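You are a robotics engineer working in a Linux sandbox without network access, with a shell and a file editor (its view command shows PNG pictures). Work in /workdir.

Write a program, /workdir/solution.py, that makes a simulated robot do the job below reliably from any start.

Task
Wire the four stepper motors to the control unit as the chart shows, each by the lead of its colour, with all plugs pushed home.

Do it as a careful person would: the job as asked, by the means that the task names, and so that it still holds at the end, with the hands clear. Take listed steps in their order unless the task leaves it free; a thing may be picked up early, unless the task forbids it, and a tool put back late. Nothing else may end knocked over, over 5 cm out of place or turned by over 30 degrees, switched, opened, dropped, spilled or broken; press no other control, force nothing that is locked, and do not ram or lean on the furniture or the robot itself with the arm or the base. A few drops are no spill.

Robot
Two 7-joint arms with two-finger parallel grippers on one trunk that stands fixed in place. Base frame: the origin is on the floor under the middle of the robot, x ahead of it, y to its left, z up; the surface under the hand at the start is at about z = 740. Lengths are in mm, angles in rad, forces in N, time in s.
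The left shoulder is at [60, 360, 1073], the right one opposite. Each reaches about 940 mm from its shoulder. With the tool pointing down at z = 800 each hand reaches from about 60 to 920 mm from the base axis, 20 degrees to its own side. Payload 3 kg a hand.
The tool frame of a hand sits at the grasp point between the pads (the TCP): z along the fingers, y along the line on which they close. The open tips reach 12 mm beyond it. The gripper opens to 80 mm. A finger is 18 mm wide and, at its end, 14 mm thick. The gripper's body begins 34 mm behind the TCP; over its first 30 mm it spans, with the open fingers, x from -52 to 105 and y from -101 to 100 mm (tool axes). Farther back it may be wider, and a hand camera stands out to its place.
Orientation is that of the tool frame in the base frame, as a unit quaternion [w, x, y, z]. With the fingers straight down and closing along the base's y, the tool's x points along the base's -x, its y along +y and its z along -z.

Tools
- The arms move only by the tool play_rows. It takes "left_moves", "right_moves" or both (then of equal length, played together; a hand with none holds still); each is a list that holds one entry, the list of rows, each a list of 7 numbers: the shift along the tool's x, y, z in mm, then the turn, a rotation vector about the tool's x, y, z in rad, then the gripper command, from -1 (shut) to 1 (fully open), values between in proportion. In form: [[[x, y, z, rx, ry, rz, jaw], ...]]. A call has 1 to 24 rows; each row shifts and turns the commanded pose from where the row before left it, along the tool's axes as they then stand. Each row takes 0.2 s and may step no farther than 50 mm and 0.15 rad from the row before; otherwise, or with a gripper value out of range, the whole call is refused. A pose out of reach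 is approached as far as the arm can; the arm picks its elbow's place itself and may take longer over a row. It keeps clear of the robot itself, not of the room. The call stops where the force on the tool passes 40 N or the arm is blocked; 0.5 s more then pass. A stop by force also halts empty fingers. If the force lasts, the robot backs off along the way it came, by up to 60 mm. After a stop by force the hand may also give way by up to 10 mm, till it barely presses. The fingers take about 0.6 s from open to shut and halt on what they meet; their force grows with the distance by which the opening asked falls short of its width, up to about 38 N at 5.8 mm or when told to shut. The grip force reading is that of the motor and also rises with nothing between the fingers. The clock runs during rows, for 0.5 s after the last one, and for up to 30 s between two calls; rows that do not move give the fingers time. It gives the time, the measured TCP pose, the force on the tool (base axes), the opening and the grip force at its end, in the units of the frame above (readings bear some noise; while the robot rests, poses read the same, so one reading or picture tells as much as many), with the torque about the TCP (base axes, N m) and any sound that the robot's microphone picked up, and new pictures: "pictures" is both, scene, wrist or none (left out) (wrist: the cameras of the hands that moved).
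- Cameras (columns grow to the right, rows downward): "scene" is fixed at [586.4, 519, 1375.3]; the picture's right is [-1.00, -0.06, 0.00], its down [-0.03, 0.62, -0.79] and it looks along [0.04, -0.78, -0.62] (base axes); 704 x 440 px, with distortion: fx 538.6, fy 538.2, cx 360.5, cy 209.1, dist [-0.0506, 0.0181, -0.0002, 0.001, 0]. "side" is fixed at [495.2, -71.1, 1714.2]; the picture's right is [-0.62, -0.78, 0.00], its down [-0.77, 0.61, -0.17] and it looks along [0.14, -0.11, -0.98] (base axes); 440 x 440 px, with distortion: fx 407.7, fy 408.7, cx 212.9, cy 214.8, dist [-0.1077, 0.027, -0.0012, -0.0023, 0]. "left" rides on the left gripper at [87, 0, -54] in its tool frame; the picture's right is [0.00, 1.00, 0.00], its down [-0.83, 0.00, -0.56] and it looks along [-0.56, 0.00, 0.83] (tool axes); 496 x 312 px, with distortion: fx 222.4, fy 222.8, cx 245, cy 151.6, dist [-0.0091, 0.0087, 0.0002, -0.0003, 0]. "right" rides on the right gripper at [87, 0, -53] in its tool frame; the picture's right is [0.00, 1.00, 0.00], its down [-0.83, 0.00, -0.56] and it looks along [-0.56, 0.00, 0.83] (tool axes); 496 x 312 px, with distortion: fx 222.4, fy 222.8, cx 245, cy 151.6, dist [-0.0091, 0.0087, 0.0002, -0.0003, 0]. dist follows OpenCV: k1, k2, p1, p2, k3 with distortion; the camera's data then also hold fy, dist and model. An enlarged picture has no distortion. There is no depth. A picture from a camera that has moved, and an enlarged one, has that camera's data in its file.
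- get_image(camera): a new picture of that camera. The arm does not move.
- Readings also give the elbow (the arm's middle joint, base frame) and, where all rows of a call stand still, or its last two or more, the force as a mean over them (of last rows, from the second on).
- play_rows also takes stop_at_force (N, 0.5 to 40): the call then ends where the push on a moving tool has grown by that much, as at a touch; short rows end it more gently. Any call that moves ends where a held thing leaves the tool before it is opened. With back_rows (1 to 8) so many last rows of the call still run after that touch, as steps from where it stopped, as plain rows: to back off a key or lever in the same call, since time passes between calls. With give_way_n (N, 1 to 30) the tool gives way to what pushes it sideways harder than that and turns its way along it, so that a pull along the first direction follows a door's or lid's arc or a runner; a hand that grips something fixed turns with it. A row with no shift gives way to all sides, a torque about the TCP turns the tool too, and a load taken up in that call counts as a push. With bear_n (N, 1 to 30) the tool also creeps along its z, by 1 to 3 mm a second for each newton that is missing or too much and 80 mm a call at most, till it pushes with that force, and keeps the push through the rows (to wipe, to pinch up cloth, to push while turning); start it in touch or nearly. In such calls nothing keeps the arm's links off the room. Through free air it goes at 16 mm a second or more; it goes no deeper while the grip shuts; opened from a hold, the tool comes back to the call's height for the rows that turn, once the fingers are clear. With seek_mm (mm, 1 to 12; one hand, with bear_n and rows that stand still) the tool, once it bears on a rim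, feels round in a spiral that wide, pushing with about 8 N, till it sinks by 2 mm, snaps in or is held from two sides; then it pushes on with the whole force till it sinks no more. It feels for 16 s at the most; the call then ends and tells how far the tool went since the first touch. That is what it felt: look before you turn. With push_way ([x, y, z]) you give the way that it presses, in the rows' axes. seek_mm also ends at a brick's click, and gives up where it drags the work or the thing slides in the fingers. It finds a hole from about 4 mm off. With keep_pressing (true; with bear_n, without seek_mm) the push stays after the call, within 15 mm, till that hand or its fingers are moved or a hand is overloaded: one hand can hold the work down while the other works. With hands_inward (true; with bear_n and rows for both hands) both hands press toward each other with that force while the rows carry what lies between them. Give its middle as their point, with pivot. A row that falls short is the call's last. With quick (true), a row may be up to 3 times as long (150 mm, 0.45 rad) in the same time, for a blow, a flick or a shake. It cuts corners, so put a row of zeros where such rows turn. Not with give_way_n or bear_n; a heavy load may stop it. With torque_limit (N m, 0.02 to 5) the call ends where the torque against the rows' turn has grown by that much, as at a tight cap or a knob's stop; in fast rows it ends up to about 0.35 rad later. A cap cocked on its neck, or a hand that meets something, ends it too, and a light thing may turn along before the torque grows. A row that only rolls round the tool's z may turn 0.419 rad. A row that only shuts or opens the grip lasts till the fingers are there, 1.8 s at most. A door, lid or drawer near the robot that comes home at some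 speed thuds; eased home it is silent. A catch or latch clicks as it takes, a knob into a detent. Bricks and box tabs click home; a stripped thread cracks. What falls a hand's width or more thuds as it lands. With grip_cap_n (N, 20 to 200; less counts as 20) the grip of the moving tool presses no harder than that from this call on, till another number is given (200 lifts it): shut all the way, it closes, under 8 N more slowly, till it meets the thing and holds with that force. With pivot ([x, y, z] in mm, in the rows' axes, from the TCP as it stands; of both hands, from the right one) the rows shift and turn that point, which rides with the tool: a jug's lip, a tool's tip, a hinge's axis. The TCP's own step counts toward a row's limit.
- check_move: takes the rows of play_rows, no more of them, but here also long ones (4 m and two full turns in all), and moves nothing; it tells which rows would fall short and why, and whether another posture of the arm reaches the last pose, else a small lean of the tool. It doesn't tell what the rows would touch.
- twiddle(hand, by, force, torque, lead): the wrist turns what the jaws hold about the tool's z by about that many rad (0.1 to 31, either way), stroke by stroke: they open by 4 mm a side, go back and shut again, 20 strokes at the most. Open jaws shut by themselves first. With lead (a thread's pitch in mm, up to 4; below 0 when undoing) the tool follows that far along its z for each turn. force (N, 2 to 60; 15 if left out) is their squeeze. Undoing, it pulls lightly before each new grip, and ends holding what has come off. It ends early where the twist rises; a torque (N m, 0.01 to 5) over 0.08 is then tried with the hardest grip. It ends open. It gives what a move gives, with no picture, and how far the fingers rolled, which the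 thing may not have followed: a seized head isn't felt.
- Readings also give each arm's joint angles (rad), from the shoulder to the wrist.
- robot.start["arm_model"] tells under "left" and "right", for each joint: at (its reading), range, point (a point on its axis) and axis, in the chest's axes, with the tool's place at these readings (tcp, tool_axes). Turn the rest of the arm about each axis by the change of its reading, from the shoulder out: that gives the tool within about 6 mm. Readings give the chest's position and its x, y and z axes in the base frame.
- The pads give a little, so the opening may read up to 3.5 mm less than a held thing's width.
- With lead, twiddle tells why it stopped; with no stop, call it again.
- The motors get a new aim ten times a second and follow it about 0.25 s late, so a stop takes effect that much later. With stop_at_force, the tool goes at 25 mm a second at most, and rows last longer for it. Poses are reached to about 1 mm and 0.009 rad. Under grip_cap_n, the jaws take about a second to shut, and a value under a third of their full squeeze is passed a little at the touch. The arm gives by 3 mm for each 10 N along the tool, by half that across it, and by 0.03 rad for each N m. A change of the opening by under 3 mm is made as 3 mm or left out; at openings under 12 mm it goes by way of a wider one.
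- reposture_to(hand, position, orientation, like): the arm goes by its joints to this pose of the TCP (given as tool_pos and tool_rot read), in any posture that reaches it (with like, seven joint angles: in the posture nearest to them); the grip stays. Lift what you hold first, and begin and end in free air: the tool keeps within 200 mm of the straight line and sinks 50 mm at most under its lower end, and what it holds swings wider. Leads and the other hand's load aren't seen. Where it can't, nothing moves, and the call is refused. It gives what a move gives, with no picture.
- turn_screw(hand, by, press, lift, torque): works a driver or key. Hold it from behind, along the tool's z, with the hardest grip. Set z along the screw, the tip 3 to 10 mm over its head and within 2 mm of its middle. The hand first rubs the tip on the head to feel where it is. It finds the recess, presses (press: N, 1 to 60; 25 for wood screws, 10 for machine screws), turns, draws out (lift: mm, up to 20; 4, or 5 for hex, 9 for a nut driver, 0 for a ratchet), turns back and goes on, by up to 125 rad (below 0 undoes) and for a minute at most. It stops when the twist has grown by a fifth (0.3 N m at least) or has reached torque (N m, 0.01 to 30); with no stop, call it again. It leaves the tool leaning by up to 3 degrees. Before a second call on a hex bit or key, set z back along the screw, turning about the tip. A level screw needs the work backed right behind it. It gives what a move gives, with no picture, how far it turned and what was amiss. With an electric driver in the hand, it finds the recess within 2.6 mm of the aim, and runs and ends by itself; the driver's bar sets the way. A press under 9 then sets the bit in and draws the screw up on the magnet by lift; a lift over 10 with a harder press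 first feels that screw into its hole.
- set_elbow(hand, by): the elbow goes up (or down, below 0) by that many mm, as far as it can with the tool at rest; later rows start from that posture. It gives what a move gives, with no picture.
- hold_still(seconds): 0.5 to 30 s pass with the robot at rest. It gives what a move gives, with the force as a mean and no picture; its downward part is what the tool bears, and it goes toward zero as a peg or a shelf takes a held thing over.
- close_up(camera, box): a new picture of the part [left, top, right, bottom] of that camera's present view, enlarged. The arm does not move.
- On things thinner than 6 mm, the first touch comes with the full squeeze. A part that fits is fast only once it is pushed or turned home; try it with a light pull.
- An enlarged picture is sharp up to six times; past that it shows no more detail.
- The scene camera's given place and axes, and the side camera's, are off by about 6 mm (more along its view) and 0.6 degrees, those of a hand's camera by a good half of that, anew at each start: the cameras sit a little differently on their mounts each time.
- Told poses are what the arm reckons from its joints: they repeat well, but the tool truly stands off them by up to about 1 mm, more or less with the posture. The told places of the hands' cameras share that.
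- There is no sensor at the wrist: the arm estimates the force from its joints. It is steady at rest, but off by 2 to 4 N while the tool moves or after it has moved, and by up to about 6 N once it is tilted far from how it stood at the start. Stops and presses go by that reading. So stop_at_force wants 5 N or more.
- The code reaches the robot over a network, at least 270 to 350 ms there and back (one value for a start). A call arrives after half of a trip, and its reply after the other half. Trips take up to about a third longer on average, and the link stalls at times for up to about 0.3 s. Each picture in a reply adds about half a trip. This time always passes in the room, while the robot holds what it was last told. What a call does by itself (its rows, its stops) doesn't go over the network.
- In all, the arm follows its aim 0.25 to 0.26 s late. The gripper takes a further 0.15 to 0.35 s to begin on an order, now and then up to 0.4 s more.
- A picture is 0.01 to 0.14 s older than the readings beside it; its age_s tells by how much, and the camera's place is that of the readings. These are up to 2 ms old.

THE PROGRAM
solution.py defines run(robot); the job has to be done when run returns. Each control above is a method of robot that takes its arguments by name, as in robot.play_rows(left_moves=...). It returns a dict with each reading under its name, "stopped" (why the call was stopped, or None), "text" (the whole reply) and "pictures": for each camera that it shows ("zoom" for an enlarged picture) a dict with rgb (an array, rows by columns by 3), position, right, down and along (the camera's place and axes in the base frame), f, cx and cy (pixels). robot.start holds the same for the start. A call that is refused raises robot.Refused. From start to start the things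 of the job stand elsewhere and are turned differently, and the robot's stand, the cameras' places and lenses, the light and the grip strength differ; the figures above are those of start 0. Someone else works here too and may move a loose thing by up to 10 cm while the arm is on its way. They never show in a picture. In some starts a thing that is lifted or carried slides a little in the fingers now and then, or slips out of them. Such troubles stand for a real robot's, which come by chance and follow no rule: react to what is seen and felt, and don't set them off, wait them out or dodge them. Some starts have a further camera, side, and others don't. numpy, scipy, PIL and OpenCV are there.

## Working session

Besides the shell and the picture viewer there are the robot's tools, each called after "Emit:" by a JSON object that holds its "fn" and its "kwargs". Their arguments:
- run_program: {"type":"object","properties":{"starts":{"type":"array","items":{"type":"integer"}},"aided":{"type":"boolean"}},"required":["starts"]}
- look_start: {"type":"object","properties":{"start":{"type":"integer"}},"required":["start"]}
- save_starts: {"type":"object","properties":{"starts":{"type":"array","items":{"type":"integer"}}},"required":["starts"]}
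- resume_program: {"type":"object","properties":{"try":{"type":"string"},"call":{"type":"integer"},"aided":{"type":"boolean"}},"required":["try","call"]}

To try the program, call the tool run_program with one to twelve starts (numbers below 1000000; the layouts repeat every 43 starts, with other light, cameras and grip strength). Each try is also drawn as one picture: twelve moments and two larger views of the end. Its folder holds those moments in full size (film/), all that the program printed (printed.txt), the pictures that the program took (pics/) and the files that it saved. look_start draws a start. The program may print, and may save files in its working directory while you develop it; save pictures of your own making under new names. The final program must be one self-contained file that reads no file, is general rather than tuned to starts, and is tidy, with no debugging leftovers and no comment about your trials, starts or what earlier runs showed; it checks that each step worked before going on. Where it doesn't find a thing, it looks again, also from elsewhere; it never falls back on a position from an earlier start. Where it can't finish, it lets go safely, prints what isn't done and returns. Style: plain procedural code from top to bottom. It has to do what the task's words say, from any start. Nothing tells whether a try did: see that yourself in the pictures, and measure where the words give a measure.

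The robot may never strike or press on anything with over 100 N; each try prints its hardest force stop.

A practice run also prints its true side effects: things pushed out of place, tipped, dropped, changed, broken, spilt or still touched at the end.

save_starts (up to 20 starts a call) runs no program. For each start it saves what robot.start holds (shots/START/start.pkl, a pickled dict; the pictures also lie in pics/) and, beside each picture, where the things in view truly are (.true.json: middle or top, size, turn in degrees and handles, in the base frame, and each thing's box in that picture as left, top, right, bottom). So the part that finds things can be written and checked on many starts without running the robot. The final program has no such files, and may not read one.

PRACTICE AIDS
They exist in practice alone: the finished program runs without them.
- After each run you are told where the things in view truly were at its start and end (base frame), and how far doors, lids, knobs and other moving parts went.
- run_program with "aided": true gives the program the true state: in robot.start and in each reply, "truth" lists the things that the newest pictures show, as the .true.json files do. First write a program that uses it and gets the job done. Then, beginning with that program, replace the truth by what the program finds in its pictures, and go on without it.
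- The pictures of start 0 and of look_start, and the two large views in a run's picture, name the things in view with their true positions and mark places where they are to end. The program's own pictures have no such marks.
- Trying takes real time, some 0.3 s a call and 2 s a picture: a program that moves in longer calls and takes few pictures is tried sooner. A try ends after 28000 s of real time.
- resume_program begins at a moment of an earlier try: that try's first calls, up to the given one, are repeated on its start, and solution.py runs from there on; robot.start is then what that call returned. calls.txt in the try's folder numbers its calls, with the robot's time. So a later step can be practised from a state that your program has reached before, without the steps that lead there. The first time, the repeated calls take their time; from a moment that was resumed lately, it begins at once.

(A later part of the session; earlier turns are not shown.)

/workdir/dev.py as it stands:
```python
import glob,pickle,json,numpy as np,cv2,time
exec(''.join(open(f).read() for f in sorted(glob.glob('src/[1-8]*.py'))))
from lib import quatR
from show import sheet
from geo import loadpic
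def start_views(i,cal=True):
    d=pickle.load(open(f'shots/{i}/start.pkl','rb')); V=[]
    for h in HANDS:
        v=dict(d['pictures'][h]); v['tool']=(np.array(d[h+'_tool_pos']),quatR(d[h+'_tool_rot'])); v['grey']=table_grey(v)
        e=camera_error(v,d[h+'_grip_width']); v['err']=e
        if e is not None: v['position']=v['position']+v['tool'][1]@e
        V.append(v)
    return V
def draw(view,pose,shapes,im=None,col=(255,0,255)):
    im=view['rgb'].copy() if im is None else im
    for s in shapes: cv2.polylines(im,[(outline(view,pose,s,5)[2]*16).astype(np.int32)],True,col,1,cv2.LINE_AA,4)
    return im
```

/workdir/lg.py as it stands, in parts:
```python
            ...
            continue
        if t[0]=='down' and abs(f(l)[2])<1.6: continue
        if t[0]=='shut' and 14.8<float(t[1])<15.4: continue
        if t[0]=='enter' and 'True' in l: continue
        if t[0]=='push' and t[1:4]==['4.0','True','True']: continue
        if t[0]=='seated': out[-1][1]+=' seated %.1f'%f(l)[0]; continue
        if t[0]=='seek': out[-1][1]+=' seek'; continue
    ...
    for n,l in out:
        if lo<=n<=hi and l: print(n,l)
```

Emit:
{"fn": "run_program", "kwargs": {"starts": [4,6,13,28,14,18,9,26,12,3]}}

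```text
start 4: the program ran to its end; ended at 783 s after 413 calls; force stops 0; side effects: none; picture: runs/015_start4/film.png
truly, at the start (base frame, mm): red lead middle [548.0, 155.0, 741.0]; red plug middle [587.0, 44.0, 746.0], turned -149.0 degrees; red plug middle [626.0, 67.0, 746.0], turned -149.0 degrees; green lead middle [743.0, -183.0, 743.0]; green plug middle [714.0, -60.0, 747.0], turned 3.0 degrees; green plug middle [773.0, -74.0, 746.0], turned 3.0 degrees; blue lead middle [744.0, 148.0, 742.0]; blue plug middle [704.0, 38.0, 746.0], turned 170.0 degrees; blue plug middle [749.0, 29.0, 746.0], turned 170.0 degrees; yellow lead middle [704.0, -152.0, 743.0]; yellow plug middle [618.0, -66.0, 746.0], turned 35.0 degrees; yellow plug middle [660.0, -46.0, 746.0], turned 34.0 degrees; levelling nut middle [641.0, 298.0, 747.0], turned 0.0 degrees; levelling nut middle [713.0, 310.0, 747.0], turned 0.0 degrees; levelling nut middle [641.0, 373.0, 747.0], turned 0.0 degrees
truly, at the end (base frame, mm): red lead middle [683.0, 126.0, 771.0]; red plug middle [772.0, 36.0, 780.0], turned -91.0 degrees; red plug middle [772.0, 120.0, 780.0], turned -90.0 degrees; green lead middle [699.0, -151.0, 765.0]; green plug middle [772.0, -8.0, 780.0], turned -90.0 degrees; green plug middle [772.0, -250.0, 780.0], turned -90.0 degrees; blue lead middle [675.0, 69.0, 760.0]; blue plug middle [772.0, -52.0, 780.0], turned -91.0 degrees; blue plug middle [772.0, 190.0, 780.0], turned -90.0 degrees; yellow lead middle [661.0, -147.0, 761.0]; yellow plug middle [772.0, -96.0, 780.0], turned -90.0 degrees; yellow plug middle [772.0, -180.0, 780.0], turned -90.0 degrees; levelling nut middle [713.0, 310.0, 747.0], turned 0.0 degrees; levelling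 nut middle [641.0, 298.0, 747.0], turned 0.0 degrees; linear bearing middle [789.0, 315.0, 751.0], turned -90.0 degrees; linear bearing middle [831.0, 315.0, 751.0], turned -90.0 degrees
13 X M2 Y E M3 Z M4 M1

start 6: the program ran to its end; ended at 840 s after 434 calls; force stops 1, the hardest at 44 N; side effects: none; picture: runs/015_start6/film.png
truly, at the start (base frame, mm): red lead middle [601.0, 192.0, 742.0]; red plug middle [584.0, 75.0, 746.0], turned -177.0 degrees; red plug middle [630.0, 78.0, 746.0], turned -177.0 degrees; green lead middle [731.0, -180.0, 743.0]; green plug middle [693.0, -69.0, 746.0], turned 12.0 degrees; green plug middle [739.0, -63.0, 746.0], turned 5.0 degrees; blue lead middle [709.0, 118.0, 742.0]; blue plug middle [679.0, 4.0, 746.0], turned 177.0 degrees; blue plug middle [725.0, 1.0, 746.0], turned 177.0 degrees; yellow lead middle [701.0, -251.0, 743.0]; yellow plug middle [625.0, -158.0, 746.0], turned 29.0 degrees; yellow plug middle [656.0, -148.0, 747.0], turned 40.0 degrees; levelling nut middle [641.0, 298.0, 747.0], turned 0.0 degrees; levelling nut middle [641.0, 373.0, 747.0], turned 0.0 degrees; levelling nut middle [713.0, 310.0, 747.0], turned 0.0 degrees
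truly, at the end (base frame, mm): red lead middle [659.0, 85.0, 759.0]; red plug middle [772.0, 36.0, 780.0], turned -90.0 degrees; red plug middle [772.0, 120.0, 780.0], turned -91.0 degrees; green lead middle [680.0, -138.0, 761.0]; green plug middle [772.0, -8.0, 780.0], turned -90.0 degrees; green plug middle [772.0, -250.0, 780.0], turned -90.0 degrees; blue lead middle [675.0, 69.0, 762.0]; blue plug middle [772.0, -52.0, 781.0], turned -91.0 degrees; blue plug middle [772.0, 190.0, 780.0], turned -89.0 degrees; yellow lead middle [664.0, -155.0, 757.0]; yellow plug middle [772.0, -96.0, 780.0], turned -90.0 degrees; yellow plug middle [772.0, -180.0, 780.0], turned -91.0 degrees; levelling nut middle [713.0, 310.0, 747.0], turned 0.0 degrees; levelling nut middle [642.0, 298.0, 747.0], turned 0.0 degrees; linear bearing middle [789.0, 315.0, 751.0], turned -90.0 degrees; linear bearing middle [831.0, 315.0, 751.0], turned -90.0 degrees
14 X Z M2 E M3 Y M1 M4

start 13: the program ran to its end; ended at 730 s after 403 calls; force stops 0; side effects: none; picture: runs/015_start13/film.png
truly, at the start (base frame, mm): red lead middle [629.0, 124.0, 742.0]; red plug middle [618.0, 7.0, 746.0], turned -174.0 degrees; red plug middle [663.0, 12.0, 746.0], turned -174.0 degrees; green lead middle [703.0, -177.0, 743.0]; green plug middle [707.0, -61.0, 746.0], turned -14.0 degrees; green plug middle [753.0, -69.0, 746.0], turned -12.0 degrees; blue lead middle [712.0, 139.0, 742.0]; blue plug middle [709.0, 21.0, 746.0], turned -170.0 degrees; blue plug middle [754.0, 29.0, 746.0], turned -170.0 degrees; yellow lead middle [649.0, -233.0, 743.0]; yellow plug middle [599.0, -121.0, 746.0], turned 17.0 degrees; yellow plug middle [639.0, -124.0, 746.0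], turned 22.0 degrees; levelling nut middle [641.0, 298.0, 747.0], turned 0.0 degrees; levelling nut middle [641.0, 373.0, 747.0], turned 0.0 degrees; levelling nut middle [713.0, 310.0, 747.0], turned 0.0 degrees; levelling nut middle [713.0, 385.0, 747.0], turned 0.0 degrees
truly, at the end (base frame, mm): red lead middle [659.0, 84.0, 759.0]; red plug middle [772.0, 36.0, 780.0], turned -90.0 degrees; red plug middle [772.0, 120.0, 780.0], turned -90.0 degrees; green lead middle [675.0, -134.0, 760.0]; green plug middle [772.0, -8.0, 780.0], turned -90.0 degrees; green plug middle [772.0, -250.0, 780.0], turned -91.0 degrees; blue lead middle [674.0, 69.0, 765.0]; blue plug middle [772.0, -52.0, 780.0], turned -91.0 degrees; blue plug middle [772.0, 190.0, 780.0], turned -90.0 degrees; yellow lead middle [659.0, -140.0, 761.0]; yellow plug middle [772.0, -96.0, 780.0], turned -91.0 degrees; yellow plug middle [772.0, -180.0, 780.0], turned -90.0 degrees; levelling nut middle [713.0, 310.0, 747.0], turned 0.0 degrees; levelling nut middle [641.0, 298.0, 747.0], turned 0.0 degrees; linear bearing middle [789.0, 315.0, 751.0], turned -90.0 degrees; linear bearing middle [831.0, 315.0, 751.0], turned -90.0 degrees
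13 X M2 Y E M3 Z M4 M1

start 28: the program ran to its end; ended at 848 s after 449 calls; force stops 0; side effects: none; picture: runs/015_start28/film.png
truly, at the start (base frame, mm): red lead middle [568.0, 101.0, 742.0]; red plug middle [590.0, -15.0, 746.0], turned -158.0 degrees; red plug middle [633.0, 3.0, 746.0], turned -158.0 degrees; green lead middle [686.0, -168.0, 744.0]; green plug middle [692.0, -53.0, 746.0], turned -13.0 degrees; green plug middle [734.0, -58.0, 746.0], turned -15.0 degrees; blue lead middle [732.0, 143.0, 742.0]; blue plug middle [695.0, 31.0, 746.0], turned 173.0 degrees; blue plug middle [740.0, 25.0, 746.0], turned 173.0 degrees; yellow lead middle [616.0, -214.0, 743.0]; yellow plug middle [576.0, -101.0, 746.0], turned 10.0 degrees; yellow plug middle [616.0, -99.0, 747.0], turned 10.0 degrees; levelling nut middle [641.0, 298.0, 747.0], turned 0.0 degrees; levelling nut middle [713.0, 310.0, 747.0], turned 0.0 degrees; levelling nut middle [641.0, 373.0, 747.0], turned 0.0 degrees; linear bearing middle [789.0, 315.0, 751.0], turned -90.0 degrees
truly, at the end (base frame, mm): red lead middle [660.0, 88.0, 759.0]; red plug middle [772.0, 36.0, 780.0], turned -89.0 degrees; red plug middle [772.0, 120.0, 780.0], turned -91.0 degrees; green lead middle [675.0, -136.0, 759.0]; green plug middle [772.0, -8.0, 780.0], turned -89.0 degrees; green plug middle [772.0, -250.0, 780.0], turned -90.0 degrees; blue lead middle [675.0, 68.0, 762.0]; blue plug middle [772.0, -52.0, 780.0], turned -91.0 degrees; blue plug middle [772.0, 190.0, 780.0], turned -89.0 degrees; yellow lead middle [664.0, -154.0, 756.0]; yellow plug middle [772.0, -96.0, 780.0], turned -90.0 degrees; yellow plug middle [772.0, -180.0, 780.0], turned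 -91.0 degrees; levelling nut middle [713.0, 310.0, 747.0], turned 0.0 degrees; levelling nut middle [641.0, 298.0, 747.0], turned 0.0 degrees; linear bearing middle [789.0, 315.0, 751.0], turned -90.0 degrees; linear bearing middle [831.0, 315.0, 751.0], turned -90.0 degrees
15 X M2 E Y M3 Z M4 M1

start 14: the program ran to its end; ended at 742 s after 391 calls; force stops 0; side effects: none; picture: runs/015_start14/film.png
truly, at the start (base frame, mm): red lead middle [670.0, 254.0, 742.0]; red plug middle [671.0, 136.0, 746.0], turned -168.0 degrees; red plug middle [716.0, 145.0, 746.0], turned -168.0 degrees; green lead middle [721.0, -238.0, 742.0]; green plug middle [717.0, -137.0, 746.0], turned -19.0 degrees; green plug middle [743.0, -112.0, 746.0], turned 0.0 degrees; blue lead middle [729.0, 140.0, 744.0]; blue plug middle [677.0, 36.0, 746.0], turned 164.0 degrees; blue plug middle [721.0, 24.0, 746.0], turned 164.0 degrees; yellow lead middle [671.0, -205.0, 744.0]; yellow plug middle [603.0, -107.0, 746.0], turned 24.0 degrees; yellow plug middle [646.0, -92.0, 746.0], turned 26.0 degrees; levelling nut middle [641.0, 298.0, 747.0], turned 0.0 degrees; levelling nut middle [641.0, 373.0, 747.0], turned 0.0 degrees; levelling nut middle [713.0, 310.0, 747.0], turned 0.0 degrees; levelling nut middle [713.0, 385.0, 747.0], turned 0.0 degrees
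truly, at the end (base frame, mm): red lead middle [545.0, 164.0, 551.0]; red plug middle [545.0, 150.0, 340.0], turned 88.0 degrees; red plug middle [546.0, 154.0, 763.0], turned -95.0 degrees; green lead middle [673.0, -129.0, 766.0]; green plug middle [772.0, -8.0, 780.0], turned -89.0 degrees; green plug middle [772.0, -250.0, 780.0], turned -91.0 degrees; blue lead middle [599.0, -21.0, 718.0]; blue plug middle [772.0, -51.0, 780.0], turned -93.0 degrees; blue plug middle [546.0, -2.0, 555.0], turned -11.0 degrees; yellow lead middle [659.0, -142.0, 760.0]; yellow plug middle [772.0, -96.0, 780.0], turned -89.0 degrees; yellow plug middle [772.0, -180.0, 780.0], turned -89.0 degrees; levelling nut middle [639.0, 303.0, 747.0], turned -2.0 degrees; levelling nut middle [641.0, 373.0, 747.0], turned 0.0 degrees; levelling nut middle [713.0, 310.0, 747.0], turned 0.0 degrees; levelling nut middle [713.0, 385.0, 747.0], turned 0.0 degrees
13 E M3 M2 Y X Z M4

start 18: the program ran to its end; ended at 879 s after 468 calls; force stops 0; side effects: none; picture: runs/015_start18/film.png
truly, at the start (base frame, mm): red lead middle [666.0, 147.0, 742.0]; red plug middle [609.0, 44.0, 746.0], turned 162.0 degrees; red plug middle [653.0, 30.0, 746.0], turned 162.0 degrees; green lead middle [720.0, -247.0, 743.0]; green plug middle [686.0, -134.0, 746.0], turned 5.0 degrees; green plug middle [732.0, -129.0, 747.0], turned 6.0 degrees; blue lead middle [765.0, 182.0, 763.0]; blue plug middle [703.0, 92.0, 747.0], turned 154.0 degrees; blue plug middle [744.0, 72.0, 746.0], turned 154.0 degrees; yellow lead middle [734.0, -150.0, 742.0]; yellow plug middle [702.0, -36.0, 746.0], turned 4.0 degrees; yellow plug middle [748.0, -33.0, 746.0], turned 4.0 degrees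; levelling nut middle [641.0, 298.0, 747.0], turned 0.0 degrees; levelling nut middle [713.0, 310.0, 747.0], turned 0.0 degrees; levelling nut middle [641.0, 373.0, 747.0], turned 0.0 degrees
truly, at the end (base frame, mm): red lead middle [659.0, 81.0, 760.0]; red plug middle [772.0, 36.0, 780.0], turned -90.0 degrees; red plug middle [772.0, 120.0, 780.0], turned -91.0 degrees; green lead middle [674.0, -129.0, 765.0]; green plug middle [772.0, -8.0, 780.0], turned -89.0 degrees; green plug middle [772.0, -250.0, 780.0], turned -90.0 degrees; blue lead middle [678.0, 73.0, 768.0]; blue plug middle [772.0, -52.0, 780.0], turned -91.0 degrees; blue plug middle [772.0, 190.0, 780.0], turned -89.0 degrees; yellow lead middle [659.0, -141.0, 760.0]; yellow plug middle [772.0, -96.0, 780.0], turned -90.0 degrees; yellow plug middle [772.0, -180.0, 780.0], turned -89.0 degrees; levelling nut middle [713.0, 310.0, 747.0], turned 0.0 degrees; levelling nut middle [641.0, 298.0, 747.0], turned 0.0 degrees; linear bearing middle [789.0, 315.0, 751.0], turned -90.0 degrees; linear bearing middle [831.0, 315.0, 751.0], turned -90.0 degrees
16 X Z M2 M3 E Y M4 M1

start 9: the program ran to its end; ended at 652 s after 360 calls; force stops 0; side effects: none; picture: runs/015_start9/film.png
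truly, at the start (base frame, mm): red lead middle [661.0, 168.0, 742.0]; red plug middle [588.0, 74.0, 746.0], turned 150.0 degrees; red plug middle [630.0, 56.0, 746.0], turned 155.0 degrees; green lead middle [735.0, -248.0, 742.0]; green plug middle [683.0, -141.0, 746.0], turned 15.0 degrees; green plug middle [728.0, -130.0, 746.0], turned 15.0 degrees; blue lead middle [752.0, 191.0, 742.0]; blue plug middle [725.0, 89.0, 746.0], turned 180.0 degrees; blue plug middle [753.0, 65.0, 746.0], turned 173.0 degrees; yellow lead middle [646.0, -137.0, 742.0]; yellow plug middle [628.0, -24.0, 746.0], turned 5.0 degrees; yellow plug middle [674.0, -20.0, 746.0], turned 5.0 degrees; levelling nut middle [641.0, 298.0, 747.0], turned 0.0 degrees; levelling nut middle [641.0, 373.0, 747.0], turned 0.0 degrees; levelling nut middle [713.0, 310.0, 747.0], turned 0.0 degrees; levelling nut middle [713.0, 385.0, 747.0], turned 0.0 degrees
truly, at the end (base frame, mm): red lead middle [659.0, 85.0, 759.0]; red plug middle [772.0, 36.0, 780.0], turned -90.0 degrees; red plug middle [772.0, 120.0, 780.0], turned -91.0 degrees; green lead middle [675.0, -128.0, 762.0]; green plug middle [772.0, -8.0, 780.0], turned -89.0 degrees; green plug middle [772.0, -250.0, 780.0], turned -90.0 degrees; blue lead middle [675.0, 69.0, 763.0]; blue plug middle [772.0, -52.0, 780.0], turned -91.0 degrees; blue plug middle [772.0, 190.0, 780.0], turned -90.0 degrees; yellow lead middle [659.0, -135.0, 760.0]; yellow plug middle [772.0, -96.0, 780.0], turned -90.0 degrees; yellow plug middle [772.0, -180.0, 780.0], turned -89.0 degrees; levelling nut middle [713.0, 310.0, 747.0], turned 0.0 degrees; levelling nut middle [641.0, 298.0, 747.0], turned 0.0 degrees; linear bearing middle [789.0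, 315.0, 751.0], turned -90.0 degrees; linear bearing middle [831.0, 315.0, 751.0], turned -90.0 degrees
11 X E M2 Y M3 Z M4 M1

start 26: the program ran to its end; ended at 658 s after 359 calls; force stops 0; side effects: none; picture: runs/015_start26/film.png
truly, at the start (base frame, mm): red lead middle [647.0, 95.0, 742.0]; red plug middle [619.0, -19.0, 746.0], turned 178.0 degrees; red plug middle [665.0, -21.0, 746.0], turned 178.0 degrees; green lead middle [728.0, -238.0, 742.0]; green plug middle [711.0, -122.0, 746.0], turned -4.0 degrees; green plug middle [757.0, -121.0, 746.0], turned -5.0 degrees; blue lead middle [748.0, 134.0, 742.0]; blue plug middle [708.0, 23.0, 746.0], turned 172.0 degrees; blue plug middle [753.0, 16.0, 746.0], turned 171.0 degrees; yellow lead middle [641.0, -280.0, 742.0]; yellow plug middle [601.0, -159.0, 746.0], turned 16.0 degrees; yellow plug middle [646.0, -174.0, 746.0], turned 15.0 degrees; levelling nut middle [641.0, 248.0, 747.0], turned 0.0 degrees; levelling nut middle [713.0, 260.0, 747.0], turned 0.0 degrees; levelling nut middle [641.0, 323.0, 747.0], turned 0.0 degrees; levelling nut middle [713.0, 335.0, 747.0], turned 0.0 degrees
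truly, at the end (base frame, mm): red lead middle [659.0, 33.0, 759.0]; red plug middle [772.0, -14.0, 780.0], turned -90.0 degrees; red plug middle [772.0, 70.0, 780.0], turned -91.0 degrees; green lead middle [674.0, -178.0, 764.0]; green plug middle [772.0, -58.0, 780.0], turned -90.0 degrees; green plug middle [772.0, -300.0, 780.0], turned -91.0 degrees; blue lead middle [674.0, 19.0, 765.0]; blue plug middle [772.0, -102.0, 780.0], turned -91.0 degrees; blue plug middle [772.0, 140.0, 780.0], turned -89.0 degrees; yellow lead middle [659.0, -195.0, 759.0]; yellow plug middle [772.0, -146.0, 780.0], turned -90.0 degrees; yellow plug middle [772.0, -230.0, 780.0], turned -90.0 degrees; levelling nut middle [713.0, 260.0, 747.0], turned 0.0 degrees; levelling nut middle [641.0, 248.0, 747.0], turned 0.0 degrees; linear bearing middle [789.0, 265.0, 751.0], turned -90.0 degrees; linear bearing middle [831.0, 265.0, 751.0], turned -90.0 degrees
11 X E M2 Y M3 Z M4 M1

start 12: the program ran to its end; ended at 633 s after 342 calls; force stops 1, the hardest at 45 N; side effects: none; picture: runs/015_start12/film.png
truly, at the start (base frame, mm): red lead middle [634.0, 235.0, 742.0]; red plug middle [608.0, 120.0, 746.0], turned 178.0 degrees; red plug middle [654.0, 118.0, 746.0], turned 178.0 degrees; green lead middle [683.0, -195.0, 742.0]; green plug middle [696.0, -77.0, 746.0], turned -17.0 degrees; green plug middle [740.0, -91.0, 746.0], turned -17.0 degrees; blue lead middle [753.0, 145.0, 742.0]; blue plug middle [705.0, 45.0, 746.0], turned 153.0 degrees; blue plug middle [746.0, 24.0, 746.0], turned 153.0 degrees; yellow lead middle [565.0, -200.0, 742.0]; yellow plug middle [588.0, -84.0, 746.0], turned -22.0 degrees; yellow plug middle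 [630.0, -102.0, 746.0], turned -22.0 degrees; levelling nut middle [641.0, 298.0, 747.0], turned 0.0 degrees; levelling nut middle [641.0, 373.0, 747.0], turned 0.0 degrees; levelling nut middle [713.0, 310.0, 747.0], turned 0.0 degrees; levelling nut middle [713.0, 385.0, 747.0], turned 0.0 degrees
truly, at the end (base frame, mm): red lead middle [631.0, 88.0, 765.0]; red plug middle [516.0, 89.0, 673.0], turned -159.0 degrees; red plug middle [772.0, 120.0, 780.0], turned -89.0 degrees; green lead middle [674.0, -127.0, 764.0]; green plug middle [772.0, -8.0, 780.0], turned -89.0 degrees; green plug middle [772.0, -250.0, 780.0], turned -91.0 degrees; blue lead middle [675.0, 70.0, 761.0]; blue plug middle [772.0, -52.0, 780.0], turned -90.0 degrees; blue plug middle [772.0, 190.0, 780.0], turned -90.0 degrees; yellow lead middle [659.0, -144.0, 759.0]; yellow plug middle [772.0, -96.0, 780.0], turned -91.0 degrees; yellow plug middle [772.0, -180.0, 780.0], turned -89.0 degrees; levelling nut middle [641.0, 292.0, 747.0], turned -17.0 degrees; levelling nut middle [641.0, 373.0, 747.0], turned 0.0 degrees; levelling nut middle [713.0, 310.0, 747.0], turned 0.0 degrees; levelling nut middle [713.0, 385.0, 747.0], turned 0.0 degrees
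11 X E M2 Y M3 Z M4

start 3: the program ran to its end; ended at 679 s after 361 calls; force stops 0; side effects: none; picture: runs/015_start3/film.png
truly, at the start (base frame, mm): red lead middle [648.0, 123.0, 744.0]; red plug middle [586.0, 22.0, 746.0], turned 159.0 degrees; red plug middle [632.0, 6.0, 747.0], turned 160.0 degrees; green lead middle [741.0, -220.0, 742.0]; green plug middle [697.0, -110.0, 746.0], turned 11.0 degrees; green plug middle [743.0, -101.0, 746.0], turned 11.0 degrees; blue lead middle [648.0, 109.0, 744.0]; blue plug middle [696.0, 0.0, 746.0], turned -144.0 degrees; blue plug middle [733.0, 28.0, 747.0], turned -145.0 degrees; yellow lead middle [570.0, -192.0, 742.0]; yellow plug middle [585.0, -75.0, 746.0], turned -18.0 degrees; yellow plug middle [628.0, -90.0, 746.0], turned -18.0 degrees; levelling nut middle [641.0, 298.0, 747.0], turned 0.0 degrees; levelling nut middle [641.0, 373.0, 747.0], turned 0.0 degrees; levelling nut middle [713.0, 310.0, 747.0], turned 0.0 degrees; levelling nut middle [713.0, 385.0, 747.0], turned 0.0 degrees
truly, at the end (base frame, mm): red lead middle [659.0, 82.0, 759.0]; red plug middle [772.0, 36.0, 780.0], turned -90.0 degrees; red plug middle [772.0, 120.0, 780.0], turned -90.0 degrees; green lead middle [674.0, -128.0, 763.0]; green plug middle [772.0, -8.0, 780.0], turned -89.0 degrees; green plug middle [772.0, -250.0, 780.0], turned -90.0 degrees; blue lead middle [675.0, 73.0, 761.0]; blue plug middle [772.0, -52.0, 780.0], turned -91.0 degrees; blue plug middle [772.0, 190.0, 780.0], turned -89.0 degrees; yellow lead middle [659.0, -143.0, 760.0]; yellow plug middle [772.0, -96.0, 780.0], turned -91.0 degrees; yellow plug middle [772.0, -180.0, 780.0], turned -90.0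 degrees; levelling nut middle [713.0, 310.0, 747.0], turned 0.0 degrees; levelling nut middle [641.0, 298.0, 747.0], turned 0.0 degrees; linear bearing middle [789.0, 315.0, 751.0], turned -90.0 degrees; linear bearing middle [831.0, 315.0, 751.0], turned -90.0 degrees
11 E X M3 Z M2 Y M4 M1
```

```bash
cd /workdir && cp -r src src_v3 && python3 lg.py 015 14 12 | cut -c1-260; OMP_NUM_THREADS=1 python3 t4.py 015 12:0 12:1 12:2 14:1 14:2 14:3 14:4 14:5 14:6 14:7 14:8 14:9
```

```text
#### 14
0 plug yellow E right 10.1 | grasp 0.4 (-138 -62 14|116 -11 -0) seated 1.0
1 plug blue M3 left 20.5 | grasp 3.4 (-107 70 14|-106 -11 -0) | enter [-13.3 -0.2 -0.2] False -10.0 [ 0.9 -0.9 -1.2] seek seated -0.1
2 drag blue Z left 13.0 (12, 29, 25, 0, '(-66 41 6|-109 0 0)') | cable [-0.5 0.2 -0. ] 0.93 | pinch 2.1 | dragged 2.1 [ 0.3 -2.6 5.2] None
3 drag red X left 23.1 (6, 180, 50, -35, '(-161 144 6|-101 0 0)') | cable [ 2.5 0. -0. ] 0.9 | pinch 2.2 | dragged 2.2 [ 0.3 -0.9 1.7] None
4 plug green M2 right 24.0 | grasp 9.7 (-72 -108 18|61 -18 -8) seated 0.9
5 plug green Y right 4.4 | grasp 4.8 (-28 -74 15|5 -25 0) seated 1.0
6 drag red X left 28.3 (6, 0, 25, 35, '(-120 149 6|-93 0 0)') | cable [ 2. -0.2 -0. ] 0.94 | pinch 2.2 | dragged 2.4 [ 1.1 -0.8 0.8] None
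7 plug red X left 13.2 | grasp 3.7 (-80 170 16|-56 -11 4) | peel seated 1.4
8 plug blue Z left 2.8 | grasp 3.1 (-31 78 15|-4 -24 0) seated 0.3
9 drag yellow M4 right 91.8 (5, 330, 25, -35, '(-94 -76 6|47 0 0)') | cable [-0.5 0.2 -0. ] 0.94 | pinch 2.2 | dragged 2.2 [ 0. 0.2 -0.9] None
10 plug yellow M4 right 91.8 | grasp 2.0 (-104 -85 14|37 -12 0) seated 0.1
11 drag red M1 left 99.1 (7, 150, 130, -35, '(-85 59 6|-66 0 0)') | cable [ 0. 0.5 -0. ] 0.95 | pinch 2.2 | dragged 2.2 [ 1. -0.3 0.6] None
12  | NO STEP
#### 12
0 plug red X left 10.2 | grasp 0.3 (-130 153 13|-92 -11 -0) | peel seated 1.3
1 plug yellow E right 10.5 | grasp 0.2 (-153 -74 13|68 -12 0) | STOP 121.6 (right hand): the force on the tool passed its limit at 45 N (the readings are from after the stop); | push 4.0 False False [-8.6 1.3 -1.8] [-3.8 -1. 1.2] seated 2.0
2 plug green M2 right 19.2 | grasp 2.9 (-88 -49 13|51 -12 0) seated 1.0
3 plug green Y right 4.3 | grasp 4.9 (-27 -56 15|10 -17 -4) seated 1.6
4 plug blue M3 left 26.6 | grasp 11.6 (-79 81 18|-130 -5 12) | out of reach -13.85521162913642
5 plug blue M3 right 18.0 | grasp 1.4 (-104 -26 15|-51 -3 -0) seated 0.0
6 drag blue Z left 25.5 (14, 239, 85, 35, '(-16 1 6|-60 0 0)') | cable [ 1. 0. -0.] 0.83 | pinch 2.3 | dragged 2.3 [ 0. -1.8 -1.2] None
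7 drag blue Z left 5.9 (8, 239, 130, 0, '(-79 58 6|-7 0 0)') | cable [-0.2 0.4 -0. ] 0.93 | pinch 2.3 | dragged 2.3 [ 2.6 -2.5 -0.1] None
8 plug blue Z left 7.1 | grasp 8.5 (-112 137 16|25 -12 4) seated 1.3
9 plug yellow M4 right 98.1 | grasp 9.0 (-144 -73 13|66 -11 0) | down [0.1 0.1 2.6] seated 0.6
10  | NO STEP
```

View /workdir/tmp/a.png

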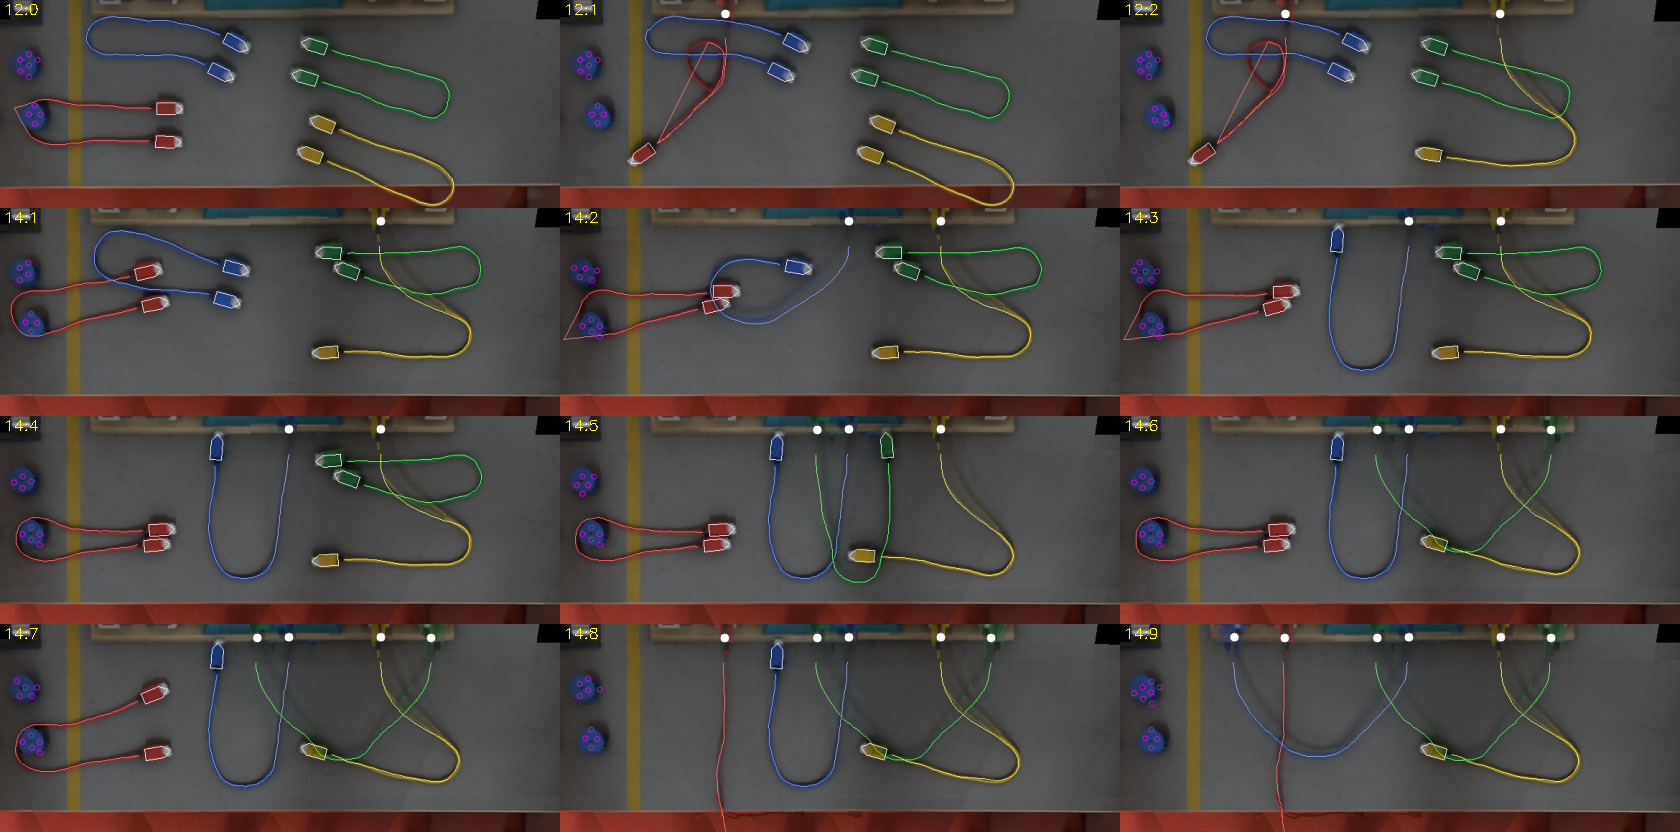

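```bash
cd /workdir && tail -12 runs/015_start14/log.txt | cut -c1-200; tail -42 runs/015_start14/calls.txt | cut -c1-110 | head -28; ls runs/015_start14/pics | tail -32 | tr '\n' ' '; OMP_NUM_THREADS=1 python3 t4.py 015 14:11 14:12 12:8 12:9
```

```text
  push 4.0 True True [-0.3  0.2  0.1] [-19.   -1.9   3.6]
  seated [ 0.1 -0.  -0.2] (1 -64 39|0 0 0) 1.0
== 11 t 664.9 E M3 M2 Y X Z M4
   grip red M1 (17 150 12|3 1 5) 90.0 inf inf
   drag red M1 18.2 (7, 150, 130, -35, '(-85 59 6|-66 0 0)')
DO drag red M1 left 99.1 (7, 150, 130, -35, '(-85 59 6|-66 0 0)')
  cable [ 0.   0.5 -0. ] 0.95
  down [-0.2  0.7 -0.4] [ 1.8 -2.5 -0.2] 
  pinch 2.2
  dragged 2.2 [ 1.  -0.3  0.6] None
== 12 t 716.9 E M3 M2 Y X Z M4
NO STEP
350 684.5 s play_rows
351 688.6 s play_rows
352 690.1 s play_rows
353 691.7 s play_rows
354 694.0 s play_rows
355 695.5 s play_rows
356 698.7 s play_rows
357 699.1 s get_image
358 699.6 s get_image
359 702.0 s play_rows
360 702.4 s get_image
361 703.0 s get_image
362 705.2 s play_rows
363 705.5 s get_image
364 706.1 s get_image
365 710.9 s play_rows
366 711.2 s get_image
367 711.8 s get_image
368 714.0 s play_rows
369 714.4 s get_image
370 714.9 s get_image
371 716.9 s play_rows
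372 717.4 s get_image
373 717.9 s get_image
374 722.2 s play_rows
375 722.6 s get_image
376 723.2 s get_image
377 725.6 s play_rows
415_left.json 415_left.png 416_right.json 416_right.png 418_left.json 418_left.png 419_right.json 419_right.png 421_left.json 421_left.png 422_right.json 422_right.png 424_left.json 424_left.png 425_right.json 425_right.png 427_left.json 427_left.png 428_right.json 428_right.png 430_left.json 430_left.png 431_right.json 431_right.png 433_left.json 433_left.png 434_right.json 434_right.png 436_left.json 436_left.png 437_right.json 437_right.png 
```

View /workdir/tmp/a.png

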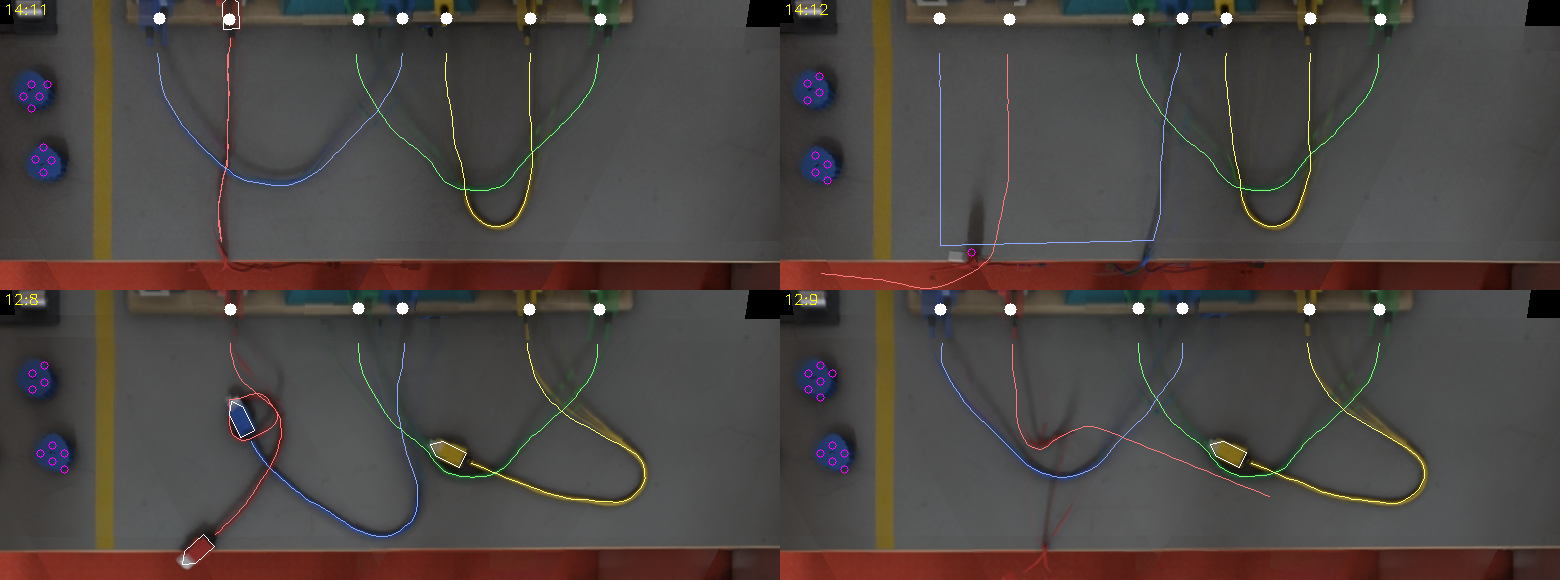

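```bash
cd /workdir && python3 - <<'E'
s=open('lg.py').read()
s=s.replace("        if t[0]=='down' and abs","        if t[0]=='cable' and f(l)[-1]>.6 or t[0]=='dragged' and t[-1]=='None' or t[0]=='pinch' and 1.5<f(l)[0]<3.1: continue\n        if t[0]=='recheck':\n            if t[-1]=='None' or abs(f(l)[-1]-f(l)[-2])>.8: out[-1][1]+=' '+l\n            continue\n        if t[0]=='down' and abs")
s=s.replace("if t[0]=='seated': out","if t[0]=='seated' and 'seated' in out[-1][1]: continue\n        if t[0]=='seated': out")
s=s.replace("if t[0]=='shut' and 14.8<float(t[1])<15.4","if t[0]=='grasp' and float(t[1])<8 and not V: continue\n        if t[0]=='shut' and 14.8<float(t[1])<15.5")
s=s.replace("if lo<=n<=hi and l: print(n,l)","if lo<=n<=hi and l: print(n,l) if V or not re.fullmatch(r'plug \\w+ \\w+ \\w+ [\\d.-]+ seated [\\d.-]+',l) else print(n,l.split()[2]+l.split()[3][0],end='; ')")
open('lg.py','w').write(s)
E
python3 lg.py 015 4 6 13 28 18 9 26 3 | cut -c1-300; grep -h REPOS -A1 runs/015_*/log.txt | head
```

```text
#### 4
0 Xl; 1 plug green M2 right 26.4 | grasp 12.3 (-74 -32 17|104 2 -12) | out of reach -56.65602141585407
2 M2r; 3 drag green Y right 10.6 (5, 180, 85, -35, '(-43 -73 7|11 0 0)')
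4 Yr; 5 Er; 6 plug blue M3 left 26.2 | grasp 11.3 (-83 73 18|-82 -24 9) seated -0.4
7 drag blue Z right 4.3 (7, 150, 50, 35, '(-55 96 6|5 0 0)') | REPOSTURE right 228 [-0.478, 1.583, 1.656, 1.702, -1.513, 1.634, -3.641] | -> 23 [0.717, 0.517, -0.175, 1.796, 0.192, 0.867, 1.85]
8 Zl; 9 plug yellow M4 right 90.1 | enter [-13.1 0.3 0.2] False -9.8 [-1.3 -1.1 -0.3] seek seated -0.6
10 drag red M1 left 95.8 (7, 180, 25, -35, '(-187 174 6|-138 0 0)')
11 drag red M1 left 93.8 (6, 210, 25, -35, '(-195 160 7|-130 0 0)')
12 M1l; #### 6
0 Xl; 1 drag blue Z left 29.3 (13, 150, 130, -35, '(-103 96 6|-68 0 0)')
2 Zl; 3 plug green M2 right 23.7 | grasp 10.5 (-90 -39 15|124 -0 -8) seated 0.4
4 drag blue M3 left 3.8 (9, 270, 130, 0, '(-135 5 6|-67 0 0)')
5 Er; 6 drag green Y right 17.7 (15, 29, 85, 0, '(-60 58 6|123 0 0)') | STOP 383.8 (right hand): the force on the tool passed its limit at 44 N (the readings are from after the stop); | dragged 2.3 [-4.8 -4.8 3.9] stopped in row 2 (right hand): the force on the tool passed its limit at 44 N (the rea
7 plug blue M3 right 18.9 | enter [-13.2 0.5 -0.5] False -10.1 [ 0.3 -1.7 -0.7] seek | stops so far: 1, the hardest at 44 N seated -0.2
8 drag green Y right 26.7 (13, 119, 50, 0, '(-2 10 6|82 0 0)')
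9 drag green Y right 18.0 (9, 150, 130, -35, '(-47 -65 6|44 0 0)')
10 plug green Y right 8.9 | grasp 11.0 (-55 -184 14|-18 -13 0) seated 0.9
11 M1l; 12 drag yellow M4 right 91.7 (6, 119, 50, 0, '(-185 -59 6|98 0 0)')
13 M4r; #### 13
0 Xl; 1 plug green M2 right 24.3 | grasp 10.0 (-80 -38 17|69 -24 -9) | STOP 107.0 (right hand): the held thing left the tool;
2 drag green M2 right 26.4 (5, 150, 25, 35, '(-115 4 6|87 0 0)')
3 M2r; 4 drag green Y right 6.6 (6, 210, 130, -35, '(-79 -135 7|2 0 0)')
5 Yr; 6 plug yellow E right 16.0 | down [0.7 0.3 3.5] seated 1.1
7 plug blue M3 left 23.3 | grasp 8.4 (-77 54 16|-60 -24 4) seated -0.5
8 drag blue Z left 5.1 (4, 150, 85, 35, '(-96 150 6|47 0 0)')
9 Zl; 10 M4r; 11 drag red M1 right 92.5 (7, 59, 50, 35, '(-108 79 7|-60 0 0)')
12 M1l; #### 28
0 Xl; 1 M2r; 2 Er; 3 drag green Y right 23.3 (13, 150, 25, -35, '(-16 7 6|80 0 0)')
4 drag green Y right 21.0 (16, 0, 50, 35, '(-33 -2 6|115 0 0)')
5 drag green Y right 24.7 (14, 119, 25, -35, '(-10 10 6|85 0 0)')
6 drag green Y right 21.8 (11, 150, 25, -35, '(-13 -41 6|68 0 0)')
7 drag green Y right 17.4 (9, 150, 85, -35, '(-39 -83 6|49 0 0)')
8 Yr; 9 plug blue M3 left 22.3 | grasp 10.2 (-91 65 18|-89 -11 12) seated 0.1
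10 drag blue Z left 5.4 (3, 150, 85, 35, '(-99 127 6|46 0 0)')
11 Zl; 12 M4r; 13 drag red M1 left 92.5 (10, 300, 50, 0, '(-162 -2 6|-85 0 0)')
14 M1l; #### 18
0 Xl; 1 plug green Y right 20.0 | no grip
2 drag blue Z left 27.3 (15, 180, 50, 0, '(-119 68 6|-107 0 0)') | cable [-0.9 -7.5 0. ] 0.39 | pinch 0.0
3 drag blue Z left 29.2 (18, 239, 25, 0, '(-187 6 6|-128 0 0)') | pinch 3.1
4 drag blue Z left 32.0 (9, 150, 130, -35, '(-129 126 6|-84 0 0)')
5 drag blue Z left 26.5 (18, 270, 50, -35, '(-110 115 6|-73 0 0)')
6 Zl; 7 drag blue M3 left 3.2 (8, 300, 85, 0, '(-141 11 6|-75 0 0)')
8 plug green M2 right 35.6 | grasp 8.1 (-98 -105 17|96 -11 -8) seated 0.6
9 drag blue M3 right 4.8 (11, 330, 50, -35, '(-124 -24 6|-74 0 0)')
10 drag yellow E right 35.9 (14, 180, 130, 35, '(-58 -20 6|57 0 0)')
11 M3l; 12 Er; 13 Yr; 14 M4r; 15 plug red M1 left 95.9 | grasp 9.0 (-173 78 13|-86 -12 -0) | down [0.7 0.2 3.9] seated 0.1
#### 9
0 Xl; 1 plug yellow E right 10.1 | enter [-13.7 0.2 -0. ] False -7.9 [ 0.7 -2.6 2. ] seated 0.6
2 M2r; 3 Yr; 4 drag blue Z left 38.7 (15, 180, 130, -35, '(-57 92 6|-74 0 0)') | down [-0.1 0.3 4.3] | pinch 0.0
5 drag blue M3 left 29.5 (7, 270, 25, 0, '(-125 109 6|-111 0 0)')
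6 M3l; 7 Zl; 8 M4r; 9 drag red M1 right 91.9 (5, 239, 50, 0, '(-174 8 6|-73 0 0)') | down [-0.2 0.8 1.6]
10 M1l; #### 26
0 Xl; 1 Er; 2 plug green M2 right 25.5 | grasp 10.1 (-76 -43 18|75 -5 -12) seated 0.3
3 Yr; 4 drag blue M3 left 32.1 (10, 180, 130, 0, '(-96 113 6|-50 0 0)')
5 plug blue M3 right 18.5 | enter [-13.4 0.6 0.7] False -9.8 [-0.9 0.8 0.5] seek | heard: snap | push 4.0 True False [-0.6 -0.1 0.1] [-11.5 -1.2 4.8] | push 7.0 True False [-0.6 0. 0.1] [-21.2 -3.4 7.2] | push 10.0 True False [-0.5 0.3 -0. ] [-33.5 -5.7 9.8] seated -0.6
6 plug blue Z left 10.4 | grasp 10.6 (-43 115 15|14 -17 -4) seated 0.4
7 drag yellow M4 right 91.7 (5, 29, 25, -35, '(-90 -64 6|44 0 0)')
8 M4r; 9 drag red M1 right 92.5 (5, 119, 25, 35, '(-104 75 6|-50 0 0)')
10 M1r; #### 3
0 Er; 1 Xl; 2 M3r; 3 drag blue Z left 7.7 (8, 210, 85, -35, '(-71 101 6|-21 0 0)')
4 Zl; 5 plug green M2 right 23.4 | grasp 9.5 (-89 -83 17|102 -5 -12) seated 0.8
6 drag green Y right 6.1 (3, 210, 85, -35, '(-91 -139 6|-44 0 0)')
7 Yr; 8 plug yellow M4 right 90.0 | enter [-13.2 0.2 0.1] False -8.9 [-0.1 1. 2.3] seek seated 0.4
9 drag red M1 right 92.5 (7, 90, 50, 35, '(-101 80 6|-53 0 0)')
10 M1l; 
  REPOSTURE right 228 [-0.478, 1.583, 1.656, 1.702, -1.513, 1.634, -3.641]
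  -> 23 [0.717, 0.517, -0.175, 1.796, 0.192, 0.867, 1.85]
```

```bash
cd /workdir && awk '/^== 6 /,/^== 7 /' runs/015_start6/log.txt | cut -c1-420; awk '/^== 1 /,/^== 2 /' runs/015_start4/log.txt | cut -c1-200 | grep -v '   grip\|   drag'; OMP_NUM_THREADS=1 python3 t5.py 015/6:6 015/6:7 015/4:7 015/28:3 015/28:4 015/28:5 015/28:6 015/28:7 015/4:10 >/dev/null
```

```text
== 6 t 354.6 X Z M2 E
   grip green Y (-19 17 7|98 -3 -1) 0.0 inf inf
   drag green Y 35.4 (15, 29, 85, 0, '(-60 58 6|123 0 0)')
   grip blue M3 (-118 18 5|-47 -0 -1) 0.0 1.0 19.0
DO drag green Y right 17.7 (15, 29, 85, 0, '(-60 58 6|123 0 0)')
  cable [ 1.  -0.1 -0. ] 0.89
  down [-0.  -0.4  0. ] [-0.8 -0.5 -0.4] 
  pinch 2.6
  STOP 383.8 stopped in row 2 (right hand): the force on the tool passed its limit at 44 N (the readings are from after the stop); the commanded pose is now the measured one [('right', [0.286, 0.977, 0.089, 1.318, -0.099, 0.82, -1.058], [759.1, -103.4, 785.9])]
  dragged 2.3 [-4.8 -4.8  3.9] stopped in row 2 (right hand): the force on the tool passed its limit at 44 N (the readings are from after the stop); the commanded pose is now the measured one
== 7 t 399.9 X Z M2 E
== 1 t 71.2 X
DO plug green M2 right 26.4 
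  see ['1.00 1.00', '0.61 0.18'] (-72 -18 5|92 2 0)
  grasp 12.3 (-74 -32 17|104 2 -12)
  down [ 0.1 -0.4 -0.2] [-0.2 -0.1 -1.4] 
  shut 15.1 46.7
  held [-14.5  -0.2  10.3] [-3.1 -2.7 -0.2] 0.81 1.0
  socket [-0.8 -0.1 -1.9] 1.0
  held [-14.3   0.1   9.1] [  2.9 -17.8  -0. ] 0.85 1.0
  out of reach -56.65602141585407
== 2 t 132.3 X
```

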